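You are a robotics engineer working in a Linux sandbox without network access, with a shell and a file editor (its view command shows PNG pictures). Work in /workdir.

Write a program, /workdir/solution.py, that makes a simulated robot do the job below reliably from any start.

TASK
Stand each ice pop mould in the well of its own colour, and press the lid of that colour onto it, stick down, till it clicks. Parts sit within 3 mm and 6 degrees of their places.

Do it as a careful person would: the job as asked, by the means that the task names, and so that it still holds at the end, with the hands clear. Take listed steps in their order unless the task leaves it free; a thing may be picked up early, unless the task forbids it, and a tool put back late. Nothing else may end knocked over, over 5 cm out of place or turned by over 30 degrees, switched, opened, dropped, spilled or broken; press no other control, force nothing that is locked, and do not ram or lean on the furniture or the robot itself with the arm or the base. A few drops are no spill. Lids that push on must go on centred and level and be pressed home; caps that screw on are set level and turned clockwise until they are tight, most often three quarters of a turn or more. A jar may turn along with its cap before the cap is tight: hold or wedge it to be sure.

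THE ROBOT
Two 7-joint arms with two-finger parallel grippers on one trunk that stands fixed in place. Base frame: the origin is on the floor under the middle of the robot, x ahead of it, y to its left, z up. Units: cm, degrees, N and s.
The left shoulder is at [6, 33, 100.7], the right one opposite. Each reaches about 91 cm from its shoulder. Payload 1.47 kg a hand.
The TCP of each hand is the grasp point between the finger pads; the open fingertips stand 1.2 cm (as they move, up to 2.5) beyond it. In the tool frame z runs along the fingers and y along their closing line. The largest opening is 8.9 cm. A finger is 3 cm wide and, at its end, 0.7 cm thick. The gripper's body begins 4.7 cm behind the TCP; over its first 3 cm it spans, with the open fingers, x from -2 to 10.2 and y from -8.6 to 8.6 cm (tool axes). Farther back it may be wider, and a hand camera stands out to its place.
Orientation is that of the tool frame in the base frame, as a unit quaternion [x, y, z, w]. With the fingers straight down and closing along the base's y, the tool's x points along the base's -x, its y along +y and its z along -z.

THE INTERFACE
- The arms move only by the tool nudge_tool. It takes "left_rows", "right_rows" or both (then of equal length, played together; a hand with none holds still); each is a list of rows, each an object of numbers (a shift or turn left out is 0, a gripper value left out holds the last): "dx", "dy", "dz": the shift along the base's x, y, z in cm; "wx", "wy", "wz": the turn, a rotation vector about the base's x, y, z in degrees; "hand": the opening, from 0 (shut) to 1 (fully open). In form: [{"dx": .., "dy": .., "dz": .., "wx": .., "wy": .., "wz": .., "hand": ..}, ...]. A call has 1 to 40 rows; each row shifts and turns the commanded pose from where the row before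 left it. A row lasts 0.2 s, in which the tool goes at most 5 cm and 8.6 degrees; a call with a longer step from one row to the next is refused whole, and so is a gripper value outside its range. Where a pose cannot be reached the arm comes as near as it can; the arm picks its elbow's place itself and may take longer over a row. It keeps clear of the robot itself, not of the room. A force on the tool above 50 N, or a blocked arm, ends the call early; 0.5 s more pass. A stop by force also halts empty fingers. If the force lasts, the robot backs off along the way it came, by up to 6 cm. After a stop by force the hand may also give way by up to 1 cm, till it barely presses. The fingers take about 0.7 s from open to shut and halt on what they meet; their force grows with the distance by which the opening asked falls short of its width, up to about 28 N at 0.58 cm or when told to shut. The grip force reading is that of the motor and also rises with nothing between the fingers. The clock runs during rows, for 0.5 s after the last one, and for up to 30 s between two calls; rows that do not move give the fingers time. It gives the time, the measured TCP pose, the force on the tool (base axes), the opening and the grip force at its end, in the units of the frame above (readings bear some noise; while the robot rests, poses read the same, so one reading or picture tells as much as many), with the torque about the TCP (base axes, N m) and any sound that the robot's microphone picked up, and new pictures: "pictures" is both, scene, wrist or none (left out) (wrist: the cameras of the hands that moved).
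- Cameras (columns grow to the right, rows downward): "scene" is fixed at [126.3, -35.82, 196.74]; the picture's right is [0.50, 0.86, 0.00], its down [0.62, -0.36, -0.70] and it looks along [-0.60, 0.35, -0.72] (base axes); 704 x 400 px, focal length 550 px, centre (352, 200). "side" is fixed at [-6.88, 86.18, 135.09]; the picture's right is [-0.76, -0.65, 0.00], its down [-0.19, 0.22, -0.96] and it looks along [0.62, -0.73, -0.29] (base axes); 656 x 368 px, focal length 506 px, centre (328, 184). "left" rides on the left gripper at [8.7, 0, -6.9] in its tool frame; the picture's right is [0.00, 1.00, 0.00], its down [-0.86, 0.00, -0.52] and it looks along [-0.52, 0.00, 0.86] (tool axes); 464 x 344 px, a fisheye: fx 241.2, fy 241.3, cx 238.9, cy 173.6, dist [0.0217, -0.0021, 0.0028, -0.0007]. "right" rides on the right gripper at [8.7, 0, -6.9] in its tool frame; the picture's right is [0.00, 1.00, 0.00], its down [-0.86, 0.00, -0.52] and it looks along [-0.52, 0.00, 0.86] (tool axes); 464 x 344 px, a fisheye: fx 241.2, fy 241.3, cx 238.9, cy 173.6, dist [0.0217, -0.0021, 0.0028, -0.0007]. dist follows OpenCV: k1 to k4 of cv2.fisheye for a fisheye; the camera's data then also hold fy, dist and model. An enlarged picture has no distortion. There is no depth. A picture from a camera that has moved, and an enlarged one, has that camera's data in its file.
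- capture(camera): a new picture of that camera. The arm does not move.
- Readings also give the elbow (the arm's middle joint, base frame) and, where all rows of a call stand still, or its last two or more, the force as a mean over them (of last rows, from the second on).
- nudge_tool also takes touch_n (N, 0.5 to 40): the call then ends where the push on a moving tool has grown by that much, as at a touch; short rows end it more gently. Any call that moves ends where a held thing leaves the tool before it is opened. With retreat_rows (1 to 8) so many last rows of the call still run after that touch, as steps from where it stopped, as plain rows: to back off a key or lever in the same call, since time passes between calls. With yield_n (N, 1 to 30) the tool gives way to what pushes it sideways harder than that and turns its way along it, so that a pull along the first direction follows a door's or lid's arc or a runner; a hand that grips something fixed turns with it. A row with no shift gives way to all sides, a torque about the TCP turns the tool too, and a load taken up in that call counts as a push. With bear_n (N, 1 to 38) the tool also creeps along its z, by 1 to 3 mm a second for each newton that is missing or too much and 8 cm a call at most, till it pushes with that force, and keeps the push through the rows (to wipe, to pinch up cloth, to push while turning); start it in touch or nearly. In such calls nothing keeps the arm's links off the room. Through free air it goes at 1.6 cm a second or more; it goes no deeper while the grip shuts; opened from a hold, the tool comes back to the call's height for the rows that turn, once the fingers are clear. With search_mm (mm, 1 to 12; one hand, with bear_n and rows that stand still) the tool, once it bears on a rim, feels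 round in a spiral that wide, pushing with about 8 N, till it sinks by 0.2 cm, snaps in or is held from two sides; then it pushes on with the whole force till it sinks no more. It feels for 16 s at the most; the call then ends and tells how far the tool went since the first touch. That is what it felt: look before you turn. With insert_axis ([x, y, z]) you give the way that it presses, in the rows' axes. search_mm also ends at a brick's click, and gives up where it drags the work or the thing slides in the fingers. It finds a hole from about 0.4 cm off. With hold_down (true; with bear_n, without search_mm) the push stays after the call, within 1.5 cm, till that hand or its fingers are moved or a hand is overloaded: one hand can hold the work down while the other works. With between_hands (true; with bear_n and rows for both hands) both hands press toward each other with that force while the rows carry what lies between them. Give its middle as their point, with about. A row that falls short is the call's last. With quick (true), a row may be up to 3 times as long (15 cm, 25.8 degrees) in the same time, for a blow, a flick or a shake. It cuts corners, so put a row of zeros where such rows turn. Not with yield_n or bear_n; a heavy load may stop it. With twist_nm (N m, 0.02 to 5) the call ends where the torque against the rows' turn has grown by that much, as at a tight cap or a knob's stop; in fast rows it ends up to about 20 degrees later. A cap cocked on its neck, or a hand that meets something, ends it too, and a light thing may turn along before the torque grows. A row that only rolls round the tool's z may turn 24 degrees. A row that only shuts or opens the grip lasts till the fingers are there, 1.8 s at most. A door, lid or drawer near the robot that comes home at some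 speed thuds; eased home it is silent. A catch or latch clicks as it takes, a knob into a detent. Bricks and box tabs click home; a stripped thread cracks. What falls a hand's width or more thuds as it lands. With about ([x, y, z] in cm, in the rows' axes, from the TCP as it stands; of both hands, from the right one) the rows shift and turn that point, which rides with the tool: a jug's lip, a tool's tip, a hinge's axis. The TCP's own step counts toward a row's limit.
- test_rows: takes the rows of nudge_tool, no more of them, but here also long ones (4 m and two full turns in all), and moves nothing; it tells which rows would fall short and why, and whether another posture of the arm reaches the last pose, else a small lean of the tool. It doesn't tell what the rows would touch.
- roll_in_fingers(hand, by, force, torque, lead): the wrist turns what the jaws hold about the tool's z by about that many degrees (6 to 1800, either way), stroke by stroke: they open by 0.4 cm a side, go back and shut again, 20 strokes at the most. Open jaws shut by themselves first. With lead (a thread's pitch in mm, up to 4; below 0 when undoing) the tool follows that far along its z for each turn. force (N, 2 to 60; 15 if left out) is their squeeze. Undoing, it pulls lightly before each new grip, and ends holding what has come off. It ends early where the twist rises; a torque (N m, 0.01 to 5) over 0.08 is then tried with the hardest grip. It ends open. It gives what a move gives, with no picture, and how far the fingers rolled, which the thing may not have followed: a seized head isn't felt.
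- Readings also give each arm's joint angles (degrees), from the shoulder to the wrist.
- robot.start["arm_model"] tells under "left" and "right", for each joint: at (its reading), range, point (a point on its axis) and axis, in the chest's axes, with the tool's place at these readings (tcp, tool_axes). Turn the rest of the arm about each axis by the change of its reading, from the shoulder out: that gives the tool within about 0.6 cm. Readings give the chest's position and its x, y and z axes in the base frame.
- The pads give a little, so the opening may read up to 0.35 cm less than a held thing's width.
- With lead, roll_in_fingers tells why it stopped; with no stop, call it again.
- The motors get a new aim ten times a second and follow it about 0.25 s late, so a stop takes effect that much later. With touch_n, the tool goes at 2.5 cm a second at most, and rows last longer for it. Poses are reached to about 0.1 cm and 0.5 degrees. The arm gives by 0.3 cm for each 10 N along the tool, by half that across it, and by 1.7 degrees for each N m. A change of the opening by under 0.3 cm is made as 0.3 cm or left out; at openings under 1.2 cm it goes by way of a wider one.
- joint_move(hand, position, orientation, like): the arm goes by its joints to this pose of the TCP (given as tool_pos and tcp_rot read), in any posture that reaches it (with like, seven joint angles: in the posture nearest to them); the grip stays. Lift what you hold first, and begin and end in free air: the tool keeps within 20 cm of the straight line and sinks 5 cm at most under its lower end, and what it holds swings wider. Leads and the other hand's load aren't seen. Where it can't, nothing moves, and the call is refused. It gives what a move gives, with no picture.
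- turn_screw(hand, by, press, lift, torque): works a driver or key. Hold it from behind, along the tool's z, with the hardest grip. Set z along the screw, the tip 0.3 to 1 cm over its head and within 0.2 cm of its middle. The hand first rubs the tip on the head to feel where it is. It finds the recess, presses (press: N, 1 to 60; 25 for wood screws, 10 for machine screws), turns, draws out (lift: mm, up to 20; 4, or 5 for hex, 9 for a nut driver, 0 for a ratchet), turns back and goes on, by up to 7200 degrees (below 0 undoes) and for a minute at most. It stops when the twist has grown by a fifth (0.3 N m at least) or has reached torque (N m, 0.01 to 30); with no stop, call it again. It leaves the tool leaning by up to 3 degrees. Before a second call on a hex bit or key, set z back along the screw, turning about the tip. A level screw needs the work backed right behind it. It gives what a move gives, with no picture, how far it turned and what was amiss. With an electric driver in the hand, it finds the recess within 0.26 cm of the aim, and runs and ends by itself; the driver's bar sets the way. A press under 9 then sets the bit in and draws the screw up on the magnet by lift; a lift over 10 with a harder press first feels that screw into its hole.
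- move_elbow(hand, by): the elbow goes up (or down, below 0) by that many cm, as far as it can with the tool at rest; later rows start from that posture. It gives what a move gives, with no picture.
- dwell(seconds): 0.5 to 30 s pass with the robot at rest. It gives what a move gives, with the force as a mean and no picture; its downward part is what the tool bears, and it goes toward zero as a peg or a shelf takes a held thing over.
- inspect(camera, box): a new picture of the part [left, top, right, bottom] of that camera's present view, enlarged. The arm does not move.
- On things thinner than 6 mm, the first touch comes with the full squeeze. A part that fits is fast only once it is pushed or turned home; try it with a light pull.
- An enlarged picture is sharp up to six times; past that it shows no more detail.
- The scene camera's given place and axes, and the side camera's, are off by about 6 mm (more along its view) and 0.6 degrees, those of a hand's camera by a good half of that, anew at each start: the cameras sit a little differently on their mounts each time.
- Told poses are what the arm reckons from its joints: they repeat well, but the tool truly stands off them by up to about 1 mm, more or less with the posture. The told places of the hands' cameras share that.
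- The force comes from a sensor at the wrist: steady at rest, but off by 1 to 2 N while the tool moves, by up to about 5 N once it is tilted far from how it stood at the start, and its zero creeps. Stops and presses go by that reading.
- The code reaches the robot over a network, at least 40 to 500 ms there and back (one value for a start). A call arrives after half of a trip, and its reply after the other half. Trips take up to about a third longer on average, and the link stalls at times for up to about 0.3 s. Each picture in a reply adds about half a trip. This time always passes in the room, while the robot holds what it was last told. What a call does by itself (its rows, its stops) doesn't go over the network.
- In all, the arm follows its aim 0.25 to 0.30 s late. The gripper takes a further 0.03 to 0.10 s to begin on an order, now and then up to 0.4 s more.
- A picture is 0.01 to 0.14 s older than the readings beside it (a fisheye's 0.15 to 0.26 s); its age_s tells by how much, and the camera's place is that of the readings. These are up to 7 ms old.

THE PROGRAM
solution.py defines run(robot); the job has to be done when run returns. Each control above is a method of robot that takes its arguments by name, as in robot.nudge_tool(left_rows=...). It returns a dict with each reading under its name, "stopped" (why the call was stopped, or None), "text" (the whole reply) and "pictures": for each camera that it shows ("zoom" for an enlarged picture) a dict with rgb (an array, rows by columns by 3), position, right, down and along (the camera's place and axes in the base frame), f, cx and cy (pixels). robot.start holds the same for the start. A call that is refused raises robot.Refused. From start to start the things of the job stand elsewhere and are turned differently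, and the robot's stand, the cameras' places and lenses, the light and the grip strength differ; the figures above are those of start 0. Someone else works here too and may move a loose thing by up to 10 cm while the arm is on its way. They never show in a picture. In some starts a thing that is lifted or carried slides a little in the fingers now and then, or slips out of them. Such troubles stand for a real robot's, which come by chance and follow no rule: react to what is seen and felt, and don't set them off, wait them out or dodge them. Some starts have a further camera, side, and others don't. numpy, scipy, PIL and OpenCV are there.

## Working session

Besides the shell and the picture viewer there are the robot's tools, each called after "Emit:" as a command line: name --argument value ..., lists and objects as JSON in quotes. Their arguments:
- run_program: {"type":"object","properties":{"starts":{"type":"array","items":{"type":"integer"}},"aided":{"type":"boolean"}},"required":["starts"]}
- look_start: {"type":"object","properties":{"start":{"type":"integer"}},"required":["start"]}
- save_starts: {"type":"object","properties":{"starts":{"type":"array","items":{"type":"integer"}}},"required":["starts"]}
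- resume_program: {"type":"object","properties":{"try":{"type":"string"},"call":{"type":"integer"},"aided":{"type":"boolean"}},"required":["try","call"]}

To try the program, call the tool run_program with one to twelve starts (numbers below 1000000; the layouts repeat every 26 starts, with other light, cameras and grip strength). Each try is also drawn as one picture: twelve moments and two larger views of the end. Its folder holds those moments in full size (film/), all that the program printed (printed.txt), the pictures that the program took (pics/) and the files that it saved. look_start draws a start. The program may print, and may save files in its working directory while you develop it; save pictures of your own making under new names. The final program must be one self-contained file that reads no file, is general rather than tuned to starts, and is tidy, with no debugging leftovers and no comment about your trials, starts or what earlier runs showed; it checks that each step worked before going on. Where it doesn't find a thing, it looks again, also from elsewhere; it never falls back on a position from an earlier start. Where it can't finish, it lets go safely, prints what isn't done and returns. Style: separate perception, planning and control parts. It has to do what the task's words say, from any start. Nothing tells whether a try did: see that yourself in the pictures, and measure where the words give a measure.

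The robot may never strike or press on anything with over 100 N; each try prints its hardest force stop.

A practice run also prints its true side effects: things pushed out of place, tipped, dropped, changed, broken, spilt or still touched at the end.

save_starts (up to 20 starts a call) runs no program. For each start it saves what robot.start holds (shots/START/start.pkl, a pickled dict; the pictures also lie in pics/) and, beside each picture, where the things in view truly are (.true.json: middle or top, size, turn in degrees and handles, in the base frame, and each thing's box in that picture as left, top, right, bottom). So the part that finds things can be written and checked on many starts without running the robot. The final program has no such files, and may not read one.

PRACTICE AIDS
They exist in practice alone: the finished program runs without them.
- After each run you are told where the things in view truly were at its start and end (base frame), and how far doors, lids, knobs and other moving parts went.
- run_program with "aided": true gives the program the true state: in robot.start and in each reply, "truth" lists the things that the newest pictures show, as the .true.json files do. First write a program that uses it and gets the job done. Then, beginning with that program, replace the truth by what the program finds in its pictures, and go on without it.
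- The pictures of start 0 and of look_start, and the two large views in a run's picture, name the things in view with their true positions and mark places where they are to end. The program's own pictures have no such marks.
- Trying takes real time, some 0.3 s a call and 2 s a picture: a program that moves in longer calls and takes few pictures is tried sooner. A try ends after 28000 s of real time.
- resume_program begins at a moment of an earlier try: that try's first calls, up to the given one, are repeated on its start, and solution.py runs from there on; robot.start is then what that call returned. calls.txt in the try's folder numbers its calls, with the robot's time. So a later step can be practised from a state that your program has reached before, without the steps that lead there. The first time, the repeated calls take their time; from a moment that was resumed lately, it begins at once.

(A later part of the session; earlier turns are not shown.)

```bash
cd /workdir && ls && wc -l src/*.py && cat dev/build.sh dev/hook.py dev/drop.py
```

```text
__pycache__
bak
dev
pics
runs
shots
solution.py
src
start0
tmp
  255 src/a_geometry.py
  211 src/b_views.py
  155 src/c_fit.py
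  234 src/d_scene.py
   82 src/e_arm.py
   90 src/f_room.py
  400 src/g_plan.py
  162 src/h_hand.py
  381 src/i_job.py
 1970 total
#!/bin/bash
# build.sh [extra files]: solution.py = src + extras
cd /workdir; cat src/[a-z]_*.py "$@" > solution.py; python -m py_compile solution.py && wc -l solution.py


# ---- development hook (not part of the final program) ----
import pickle, sys, traceback
np.set_printoptions(suppress=True, precision=2, linewidth=200)
LOG = []
def six(T): return np.r_[T[:3,3],Rotation.from_matrix(T[:3,:3]).as_rotvec(degrees=True)]
NOW = [0.0, 0]; PICS = [-1]
OUT = open('log.txt', 'w'); _print = print
def say(*a): _print('%6.1f c%d' % tuple(NOW), *a, file=OUT, flush=True)
def print(*a, **k):
    say(*a); _print('%d' % NOW[0], *a, **k)
class Spy:
    def __init__(s, r): s.r = r; s.start = r.start; s.Refused = r.Refused
    def __getattr__(s, n):
        def f(**k):
            try: x = getattr(s.r, n)(**k)
            except s.r.Refused as e: say('REFUSED', n, e); raise
            NOW[1] += 1; PICS[0] += n in ('capture', 'inspect')
            if 'time' in x: NOW[0] = x['time']
            ls = [l for l in x['text'].split('\n') if 'heard' in l]
            if ls or (x['stopped'] and 'as much as was asked' not in x['stopped']): say('  !', n, ls, x['stopped'])
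            return x
        return f
_vi = View.__init__
def vi(s, picture, *a, **k):
    _vi(s, picture, *a, **k); s.call = PICS[0]; s.meta = {q: v for q, v in picture.items() if q != 'rgb'}
View.__init__ = vi
def vrec(v): return dict(call=v.call, meta=v.meta, mount=inverse(v.told) @ v.pose, screens=[((so.lower, so.upper), p) for so, p in v.screens])
def prec(ps): return [(p.kind, p.colour, p.pose) for p in ps]
_measure = measure; NM = [0]
def measure(*a, **k):
    NM[0] += 1; return _measure(*a, **k)
_refine = refine; QUIET = []; SHARES = []
def refine(view, body, pose, spread, others):
    NM[0] = 0; t = time.process_time(); r = _refine(view, body, pose, spread, others)
    by = sys._getframe(1).f_code.co_name
    if QUIET: SHARES.append('%.2f' % r[1]); return r
    LOG.append(dict(what='measure', by=by, views=[vrec(view)], body=prec(body), pose=pose, spread=spread, others=prec(others), result=r))
    say('   ', by, body[0].part, 'p%d' % view.call, six(inverse(pose) @ r[0]), '%.2f' % r[1], 'n%d cpu %.1f' % (NM[0], time.process_time() - t))
    return r
_calibrate = calibrate
def calibrate(views, rack, others):
    r = _calibrate(views, rack, others)
    LOG.append(dict(what='calibrate', views=[vrec(v) for v in views], pose=rack, result=r))
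    say('calibrate', six(r[0]), six(r[1]), '%.2f' % r[2], 'from', six(rack)); return r
_fp = Scene.find_parts
def fp(s, views, wanted):
    seated = set(s.seated); t = time.process_time(); r = _fp(s, views, wanted)
    LOG.append(dict(what='parts', views=[vrec(v) for v in views], rack=s.rack, seated=seated, wanted=wanted, loose=prec(s.loose.values())))
    say('parts: missing', r, 'seated', sorted(s.seated), 'cpu %.1f' % (time.process_time() - t))
    for p in s.loose.values(): say('      ', p.part, p.pose[:3, 3], 'axis', p.pose[:3, 2], 'yaw %.0f' % heading(p.pose))
    return r
Scene.find_parts = fp
_ns = Planner.next_step
def ns(s, parts):
    t = time.process_time(); step = _ns(s, parts)
    if not parts: return step
    part, plan, relay = step or (parts, None, False)
    d = ''
    if isinstance(plan, Fetch): d = (plan.hand.side, plan.grasp.width, plan.visit.work[:3, 3], plan.visit.work[:3, 0], plan.visit.work[:3, 2], plan.visit.gate[:3, 3], plan.visit.posture.round())
    if isinstance(plan, Visit): d = (plan.work[:3, 3], plan.work[:3, 0], plan.work[:3, 2], plan.gate[:3, 3], plan.posture.round())
    if isinstance(plan, Handover): d = (plan.grasp.width, plan.grasp.pose[:3, 2], plan.gate[:3, 3], plan.gate[:3, 2], plan.posture.round())
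    say('PLAN', part, type(plan).__name__, 'relay' * relay, plan and '%.2f' % plan.cost, *d, 'cpu %.1f' % (time.process_time() - t))
    return step
Planner.next_step = ns
_mr = Planner.make_room
def mr(s, part):
    t = time.process_time(); step = _mr(s, part)
    say('PLAN', part, 'Drag', step and (step.plan.hand.side, step.plan.visit.work[:3, 3], step.plan.visit.work[:3, 0], step.plan.visit.work[:3, 2], step.plan.way), 'cpu %.1f' % (time.process_time() - t))
    return step
Planner.make_room = mr
_mls = Scene.measure_loose
def mls(s, view, part):
    old = s.loose[part]; QUIET.append(1); t = time.process_time(); r = _mls(s, view, part); QUIET.pop(); new = s.loose.get(part)
    LOG.append(dict(what='loose', views=[vrec(view)], old=prec([old]), new=new and prec([new]), others=prec(s.pieces(but=[part]))))
    say('    loose', part, 'p%d' % view.call, new and (new.middle(), 'moved', new.middle() - old.middle(), 'turned %.0f' % gap_between(old.pose, new.pose)[1], 'axis', new.pose[:3, 2]), ' '.join(SHARES), 'cpu %.1f' % (time.process_time() - t)); SHARES.clear()
    return r
Scene.measure_loose = mls
def wrap(name, show):
    old = getattr(Hand, name)
    def new(s, *a, **k):
        r = old(s, *a, **k); show(s, r, *a); return r
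    setattr(Hand, name, new)
_slid = has_slid
def has_slid(*a):
    r = _slid(*a)
    if r: say('   SLID')
    return r
_ml = measure_load
def measure_load(view, tool, load, others):
    r = _ml(view, tool, load, others)
    if r: say('      load', six(r.pose @ inverse(load.pose)))
    return r
wrap('feel', lambda s, r, t, *a: say('   feel left %.2f' % r, 'off', step_between(t, s.measured)))
wrap('grip', lambda s, r, l, w: say('   grip %.2f of %.2f' % (s.opening, w), s.force))
def on_set(s, r, t, p):
    if 'lid' not in sys._getframe(2).f_locals: return say('   set_on F', s.force)
    f = sys._getframe(2).f_locals; lid = f['lid']; lip = apply(s.measured @ s.load.pose, [0, 0, CAP_LIP])
    at = apply(inverse(lid), lip) - [0, 0, CAP_LIP]; c = s.contact(lip, f['zero']) @ lid[:3, :2]
    LOG.append(dict(what='probe', side=s.side, part=s.load.part, lid=lid, work=f['work'], at=at, contact=c, F=s.force - f['zero'][0], t=NOW[0]))
    say('     probe', s.side, at * [1, 1, -1], 'c', c, 'F', s.force - f['zero'][0], 'open %.2f' % s.opening)
wrap('set_on', on_set)
_glide = Hand.glide
def glide(s, *a, **k):
    r = _glide(s, *a, **k)
    if sys._getframe(1).f_code.co_name == 'press_till_click': say('     press', six(s.measured), 'F', s.force, 'open %.2f' % s.opening)
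    if sys._getframe(1).f_code.co_name == 'drag': say('     dragged', six(s.measured), 'F', s.force)
    return r
Hand.glide = glide
_travel = Hand.travel
def travel(s, stops):
    if len(stops) > 1: say('   via', len(stops) - 1)
    q = s.joints; r = _travel(s, stops)
    d = s.joints - stops[-1][1]
    if max(abs(d[0] + d[2]), abs(d[[1, 3, 4, 5, 6]]).max()) > 8: say('   POSTURE', s.side, q, s.joints, [x[1] for x in stops])
    return r
Hand.travel = travel
_run = run
def run(robot):
    try: _run(Spy(robot))
    except Exception: traceback.print_exc(file=sys.stdout)
    say('cpu', time.process_time())
    pickle.dump(LOG, open('log.pkl', 'wb'))


# ---- development test: let some parts fall, to practise picking them up ----
TEST = {}
_init = Job.__init__
def init(s, robot):
    _init(s, robot)
    rng = np.random.default_rng(int(abs(robot.start['left_tool_pos'][0]) * 1000))
    cols = [COLOURS[k] for k in rng.permutation(5)[:2]]
    TEST.update(rng=rng, parts=[p for p in PARTS if p[1] in cols], dropped=set(), dragged=set()); print('testing', cols)
Job.__init__ = init
_next = Job.next_step
def nxt(s):
    if all(p in s.scene.seated for p in TEST['parts']): s.efforts['end'] = 1000; return None
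    if s.holder is None:
        for p in TEST['parts']:
            if p in s.scene.loose and abs(s.scene.loose[p].pose[2, 2]) < .9 and p not in TEST['dragged'] and p[1] == TEST['parts'][0][1]:
                step = s.planner.make_room(p)
                if step: return step
                TEST['dragged'].add(p)
    for p in PARTS:
        if p not in TEST['parts']: s.efforts[p] = s.EFFORT
    step = _next(s)
    if step is None:  # let the others go first
        for p in PARTS:
            if p not in TEST['parts']: s.efforts[p] = 0
        step = _next(s)
    return step
Job.next_step = nxt
_lower = Hand.set_on
def set_on(s, *a):
    f = sys._getframe(1)
    if f.f_code.co_name == 'drag': TEST['dragged'].add(f.f_locals['part'])
    s.glide_true(stepped(a[0], s.arm.give(s.joints) @ a[1]), 0.4)
    if f.f_code.co_name == 'drag': say('   set_on F', s.force)
    else: say('     probe F', s.force - f.f_locals['zero'][0])
Hand.set_on = set_on
_back = Hand.back_out
def back(s):
    if sys._getframe(1).f_code.co_name == 'pick' and s.load.part not in TEST['dropped'] and s.load.part in TEST['parts']:
        TEST['dropped'].add(s.load.part); rng = TEST['rng']; a = rng.uniform(0, 6.28); way = s.way_out
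        part = s.load.part; _back(s)
        if rng.uniform() < .6: s.glide([stepped(s.pose, [0, 0, 0, 8 * np.cos(a), 8 * np.sin(a), 0])])
        s.open(s.opening + 2); s.glide([way[-1]])
        raise Setback('TEST drop of %s' % (part,))
    _back(s)
Hand.back_out = back
```

```bash
cd /workdir && cat src/i_job.py | sed -n 1,520p
```

```text
# =============================================================================
# Control: the job
# =============================================================================

class Job:
    # The effort that a part may take in all, and in one hold; a step counts 1 and a setback 4.
    EFFORT, HOLD_EFFORT = 64, 16
    PROBES = 24  # how often a lid is set on its mould's rim before the hand looks again
    NUDGES = ((0, 0), (0.3, 0), (-0.3, 0), (0, 0.25), (0, -0.25), (0.6, 0), (-0.6, 0))  # along and across the pads
    # Where the camera looks over the table from (x, y), and where it looks again if need be.
    LOOKOUTS = (((50, 34), (50, 16), (50, -2), (50, -18), (48, -34)),
                ((62, 42), (38, 45), (62, 18), (62, -18), (38, -48), (62, -45)))

    def __init__(self, robot):
        self.hands = [Hand(robot, side) for side in HANDS]
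        self.refused = robot.Refused
        self.scene = Scene()
        self.planner = Planner(self.scene, self.hands)
        self.efforts = Counter()
        self.effort_at_pick = 0

    @property
    def holder(self):
        return next((hand for hand in self.hands if hand.load is not None), None)

    # ---- moving ----

    def travel(self, hand, pose, posture):
        if max(gap_between(hand.pose, pose)) < 0.8:
            return
        stops = self.planner.route(hand, pose, posture)
        if stops is None and hand.pose[2, 3] < self.scene.table + 20:
            hand.move([shift(z=self.scene.table + 22 - hand.pose[2, 3]) @ hand.pose])
            stops = self.planner.route(hand, pose, posture)
        if stops is None:
            raise Setback(f"the {hand.side} hand has no clear way")
        hand.travel(stops)

    def park(self, hand):
        self.travel(hand, *hand.arm.parked)

    def go_alone(self, hand, pose, posture):
        self.park(self.planner.other(hand))
        self.travel(hand, pose, posture)

    # ---- looking ----

    def look_around(self, lookouts):
        views, table = [], self.scene.table
        for x, y in lookouts:
            hand = self.holder or self.hands[y < 0]
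            eyes = [(x, y, table + 38), (x - 8, y, table + 36)] + [(x + 5, 0.6 * y, table + 38)] * (hand is self.holder)
            options = self.planner.viewpoints(hand, eyes, (max(x, 58), y, table))
            if options:
                self.go_alone(hand, *options[0][1:])
                views.append((hand, hand.look(screens=solids_of(hand.carried()))))
        return views

    def calibrate(self, hand):
        views = []
        for stop in self.planner.calibration_stops(hand):
            self.go_alone(hand, *stop)
            views.append(hand.look(self.scene.rack_corners()))
        if len(views) < 3:
            raise Setback(f"the {hand.side} camera can't get a view of the rack")
        rough = Search(views).polish(WELLS, self.scene.rack, np.diag([0.4, 0.4, 0.3, 0, 0, 2])[[0, 1, 2, 5]])
        mount, rack, share = calibrate(views, rough, [])
        if share < MEASURED:
            raise Setback(f"the {hand.side} camera's views of the rack don't agree")
        hand.mount, self.scene.rack = mount, rack

    def survey(self, thorough):
        """Find the rack and all parts; the cameras are calibrated on the rack the first time."""
        views, missing = [], None
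        for lookouts in [sum(self.LOOKOUTS, ())] if thorough else self.LOOKOUTS:
            views += self.look_around(lookouts)
            if not self.scene.find_rack([view for _, view in views]):
                continue
            for hand in self.hands[::-1]:
                if hand.mount is None:
                    self.calibrate(hand)
            for hand, view in views:
                view.pose = view.told @ hand.mount
            wanted = [part for part in self.undone() if self.holder is None or part != self.holder.load.part]
            missing = self.scene.find_parts([view for _, view in views], wanted)
            if not missing:
                break
        if missing is None:
            raise Setback("the rack is not to be seen")
        if self.scene.zone is None:
            self.scene.mark_zone()

    def check_surroundings(self, hand):
        for kind, colour in self.scene.gone(hand.look(screens=solids_of(hand.carried()))):
            self.scene.forget((kind, colour))
            raise Setback(f"the {colour} {kind} is no longer where it was")

    def check_load(self, holder, viewer):
        """Measure with the viewer's camera how the held part sits in the holder's fingers."""
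        screens = [] if viewer is holder else hand_screens(holder.pose, holder.opening)
        guess, others = holder.load, self.scene.pieces()
        for widen in (False, True):
            if widen:
                guess = find_load(viewer.look(screens=screens), holder.pose, guess, others)
            view = viewer.look(guess.moved(holder.pose).corners(), screens)
            load = measure_load(view, holder.pose, guess, others)
            if load is not None:
                holder.load = load
                return
        raise Setback(f"the {guess.colour} {guess.kind} isn't seen in the fingers as it should be")

    def check_seated(self, hand, part):
        """The measured pose of a part that should be in its place."""
        piece = self.scene.seat(part)
        outline = piece.corners() if part[0] == "lid" else apply(piece.pose, piece.solids[0].upper)
        pose = self.scene.measure_seated(hand.look(outline), part, hand.carried())
        if pose is None:
            if part[0] == "mould":  # a lid that has clicked can't have come off
                self.scene.forget(part)
            raise Setback(f"the {part[1]} {part[0]} isn't seen in its place")
        return pose

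    def check_place(self, hand, part):
        """Measure the pose at which the part will first touch its place."""
        if part[0] == "lid":
            return self.check_seated(hand, ("mould", part[1])) @ shift(z=MOULD_HEIGHT + LID_TOUCH) @ turn(x=180)
        if not self.scene.measure_rack(hand.look(self.scene.rack_corners()), hand.carried()):
            raise Setback("the rack isn't seen where it was")
        return self.scene.seat(part).pose

    # ---- to the work and back ----

    def arrive(self, hand, visit):
        self.go_alone(hand, visit.gate, visit.posture)
        self.check_surroundings(hand)
        if hand.load is not None:
            self.check_load(hand, hand)

    @staticmethod
    def approach(hand, visit, work, opening=None):
        """Go to just over the corrected work pose; returns False if that needs a new plan."""
        distance, angle = gap_between(visit.work, work)
        above = shift(*visit.above[:3, 3] - visit.work[:3, 3]) @ work
        if distance > 1.2 or angle > 12 or not np.isfinite(hand.arm.solve([above, work], leeway=0.2)[1]).all():
            return False
        way_in = [] if hand.way_out else [above, above]
        hand.way_out = [above, visit.gate] if gap_between(above, visit.gate)[0] > 2 else [above]
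        hand.move(way_in + [shift(z=visit.near) @ work], opening)
        return True

    def bring(self, hand, visit, goal):
        """Bring the load to just over the goal. Returns the tool's pose for the goal, or None for a new plan."""
        work = goal @ inverse(hand.load.pose)
        if not self.approach(hand, visit, work):
            return None
        view = hand.look(hand.carried()[0].corners())
        return None if has_slid(view, hand.pose, hand.load, self.scene.pieces()) else work

    @staticmethod
    def take(hand, work, part, grasp):
        hand.open(grasp.width + PICK_PLAY)
        if hand.feel(work) > 0.3:
            raise Setback(f"the fingers met something on their way to the {part[1]} {part[0]}")
        hand.grip(load_of(part, grasp), grasp.width)

    @staticmethod
    def lower(hand, work, beyond):
        """Lower the load to the work pose, or till it touches up to so far beyond it."""
        height = hand.feel(shift(z=-beyond) @ work) - beyond
        if height > 0.6:
            raise Setback(f"the {hand.load.colour} {hand.load.kind} met something {height:.1f} cm too high")

    def stand_in(self, hand, work):
        """Lower the mould into its well; where it meets the well's rim, try a little to the sides."""
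        across = np.r_[unit(work[:2, 1]), 0]
        along, rim = np.cross(across, [0, 0, 1]), WELL_HEIGHT - PLATE_HEIGHT
        for x, y in self.NUDGES:
            spot = shift(*x * along + y * across) @ work
            if x or y:
                hand.glide([shift(z=0.7) @ hand.pose, shift(z=rim + 0.5) @ spot], 1.5)
            height = hand.feel(shift(z=-0.5) @ spot) - 0.5
            if height < 0.6:
                return
            if abs(height - rim) > 0.9:
                break
        raise Setback(f"the {hand.load.colour} mould met something {height:.1f} cm too high")

    def press_on(self, hand, work):
        """Set the lid on lightly here and there till it drops over its mould's rim, then press it home."""
        lid, depth = work @ hand.load.pose, CAP_LIP - LID_TOUCH
        axis, lift = lid[:3, 2], shift(*-2.2 * depth * lid[:3, 2])
        self.lower(hand, lift @ work, 0.0)
        zero, search, spot = (hand.force, hand.torque), RimSearch(), work
        hand.clicked, on_rim = False, 0.4 * depth  # a lid that stays higher than this is on the rim
        for _ in range(self.PROBES):
            hand.set_on(spot, 6 * axis)
            lip = apply(hand.measured @ hand.load.pose, [0, 0, CAP_LIP])
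            place = apply(inverse(lid), lip)
            height = CAP_LIP - place[2]
            if hand.clicked or height < on_rim:
                hand.press_till_click(axis, zero)
                break
            if height > on_rim + 1.2 * depth:  # the earlier, lower spots were not on the rim
                search = RimSearch()
            on_rim = max(on_rim, height - 0.6 * depth)
            search.missed(place[:2], hand.contact(lip, zero) @ lid[:3, :2])
            last, spot = spot, shift(*lid[:3, :2] @ search.aim) @ work
            hand.glide([lift @ last, lift @ spot], 1.5)
        if not hand.clicked:
            raise Setback(f"the {hand.load.colour} lid didn't click")

    # ---- the steps ----

    def reach_for(self, part, hand, grasp, visit, opening):
        """Go to just over the loose part. Returns the tool's pose for the grasp, or None for a new plan."""
        self.arrive(hand, visit)
        if not self.scene.measure_loose(hand.look(self.scene.loose[part].corners()), part):
            raise Setback(f"the {part[1]} {part[0]} isn't seen where it was")
        work = self.scene.loose[part].pose @ grasp.pose
        return work if self.approach(hand, visit, work, opening) else None

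    def pick(self, part, hand, grasp, visit):
        work = self.reach_for(part, hand, grasp, visit, grasp.width + PICK_PLAY)
        if work is not None:
            self.take(hand, work, part, grasp)
            self.scene.forget(part)
            self.effort_at_pick = self.efforts[part]
            hand.back_out()

    def drag(self, part, hand, grasp, visit, way):
        work = self.reach_for(part, hand, grasp, visit, 0.0)
        if work is not None:
            hand.open(0.0)
            if not 0 < hand.feel(shift(z=-0.7) @ work) < 1.5:
                raise Setback(f"the fingertips didn't come down on the {part[1]} {part[0]}")
            hand.set_on(hand.measured, np.array([0, 0, -5.0]))
            hand.way_out = [shift(*way, 8) @ work]
            hand.glide([shift(*way) @ hand.pose], 0.8)
            self.scene.loose[part] = self.scene.loose[part].moved(shift(*way))
            hand.back_out()

    def pass_over(self, plan):
        giver, grasp = self.holder, plan.grasp
        taker = self.planner.other(giver)
        self.go_alone(giver, plan.gate, plan.posture)
        self.travel(taker, plan.taker_gate, plan.taker_posture)
        self.check_load(giver, taker)
        work = giver.carried()[0].pose @ grasp.pose
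        distance, angle = gap_between(work @ shift(z=-HANDOVER_BACK), plan.taker_gate)
        if distance > 3 or angle > 12:
            return
        taker.way_out = [work @ shift(z=-HANDOVER_BACK)]
        taker.move([work @ shift(z=-4.2)], grasp.width + PICK_PLAY)
        self.take(taker, work, giver.load.part, grasp)
        taker.way_out, giver.way_out = [], [giver.pose @ shift(z=-HANDOVER_BACK)]
        giver.open(giver.opening + PICK_PLAY)
        giver.back_out()
        self.park(giver)

    def leave(self, hand):
        """Let go of the load on the table."""
        piece = hand.load.moved(hand.measured)
        self.scene.loose[piece.part] = piece
        hand.open(hand.opening + PICK_PLAY)
        hand.back_out()

    def put_down(self, visit):
        hand = self.holder
        goal = visit.work @ hand.load.pose
        self.arrive(hand, visit)
        work = self.bring(hand, visit, goal)
        if work is not None:
            self.lower(hand, work, 0.3)
            self.leave(hand)

    def release(self, hand):
        """Be rid of the load on a free spot, going by touch alone."""
        visit = self.planner.release_visit(hand)
        if visit is None:
            raise Setback("there is no free spot on the table")
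        self.go_alone(hand, visit.gate, visit.posture)
        self.approach(hand, visit, visit.work)
        hand.feel(shift(z=-0.5) @ visit.work)
        self.leave(hand)

    def seat(self, visit):
        hand, scene = self.holder, self.scene
        part = hand.load.part
        within = inverse(scene.seat(part).pose) @ visit.work @ hand.load.pose  # one way round or the other
        self.arrive(hand, visit)
        work = self.bring(hand, visit, self.check_place(hand, part) @ within)
        if work is None:
            return
        if part[0] == "mould":
            self.stand_in(hand, work)
        else:
            self.press_on(hand, work)
        hand.open(hand.opening + RELEASE_PLAY)
        scene.seated.add(part)
        self.planner.unlucky.clear()
        hand.back_out()
        self.check_seated(hand, part)

    def advance(self, part, plan, relay):
        try:
            if plan is None:
                self.release(self.holder)
            elif isinstance(plan, Fetch):
                self.pick(part, plan.hand, plan.grasp, plan.visit)
            elif isinstance(plan, Drag):
                self.drag(part, *plan)
            elif isinstance(plan, Handover):
                self.pass_over(plan)
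            elif relay:
                self.put_down(plan)
            else:
                self.seat(plan)
        except Setback:
            if plan is not None and part not in self.scene.seated:
                self.planner.blame(plan)
            raise

    # ---- the whole job ----

    def undone(self):
        return [part for part in PARTS if part not in self.scene.seated]

    def ready(self, part):
        return self.efforts[part] < self.EFFORT and (part[0] == "mould" or ("mould", part[1]) in self.scene.seated)

    def turn(self, part):
        """Moulds go before lids, and a part that gives trouble waits for the others."""
        return self.efforts[part] // 5 + 1.5 * (part[0] == "lid")

    def next_step(self):
        """The next step, or None. A step without a plan puts the held part away."""
        if self.holder is not None:
            part = self.holder.load.part
            hopeful = self.ready(part) and self.efforts[part] < self.effort_at_pick + self.HOLD_EFFORT
            return hopeful and self.planner.next_step([part]) or Step(part, None, True)
        parts = sorted((part for part in self.undone() if part in self.scene.loose and self.ready(part)), key=self.turn)
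        steps = (self.planner.next_step(list(group)) for _, group in itertools.groupby(parts, self.turn))
        return next(filter(None, itertools.chain(steps, map(self.planner.make_room, parts))), None)

    def run(self):
        """Work till all is done or nothing more can be; returns the parts that are not in place."""
        setbacks, known, stuck = 0, False, 0
        while self.undone() and stuck < 2 and max(self.efforts.values(), default=0) < 1.5 * self.EFFORT:
            step, undone = None, len(self.undone())
            try:
                for hand in self.hands:
                    hand.back_out()
                if not known:
                    self.survey(thorough=stuck > 0 or setbacks > 2)
                step = self.next_step()
                known, stuck = step is not None, 0 if step else stuck + 1
                if step is None:
                    self.planner.unlucky.clear()
                else:
                    self.efforts[step.part] += 1
                    self.advance(*step)
            except (Setback, self.refused) as setback:
                print(f"Setback: {setback}.")
                self.efforts[step and step.part] += 4
                setbacks, known = setbacks + 1, False
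            if len(self.undone()) < undone:
                setbacks = 0
        for hand in self.hands:
            with contextlib.suppress(Setback, self.refused):
                hand.back_out()
                if hand.load is not None:
                    self.release(hand)
                self.park(hand)
        return self.undone()


def run(robot):
    undone = Job(robot).run()
    print("Not done: " + ", ".join(f"{colour} {kind}" for kind, colour in undone) if undone else "All done.")
```

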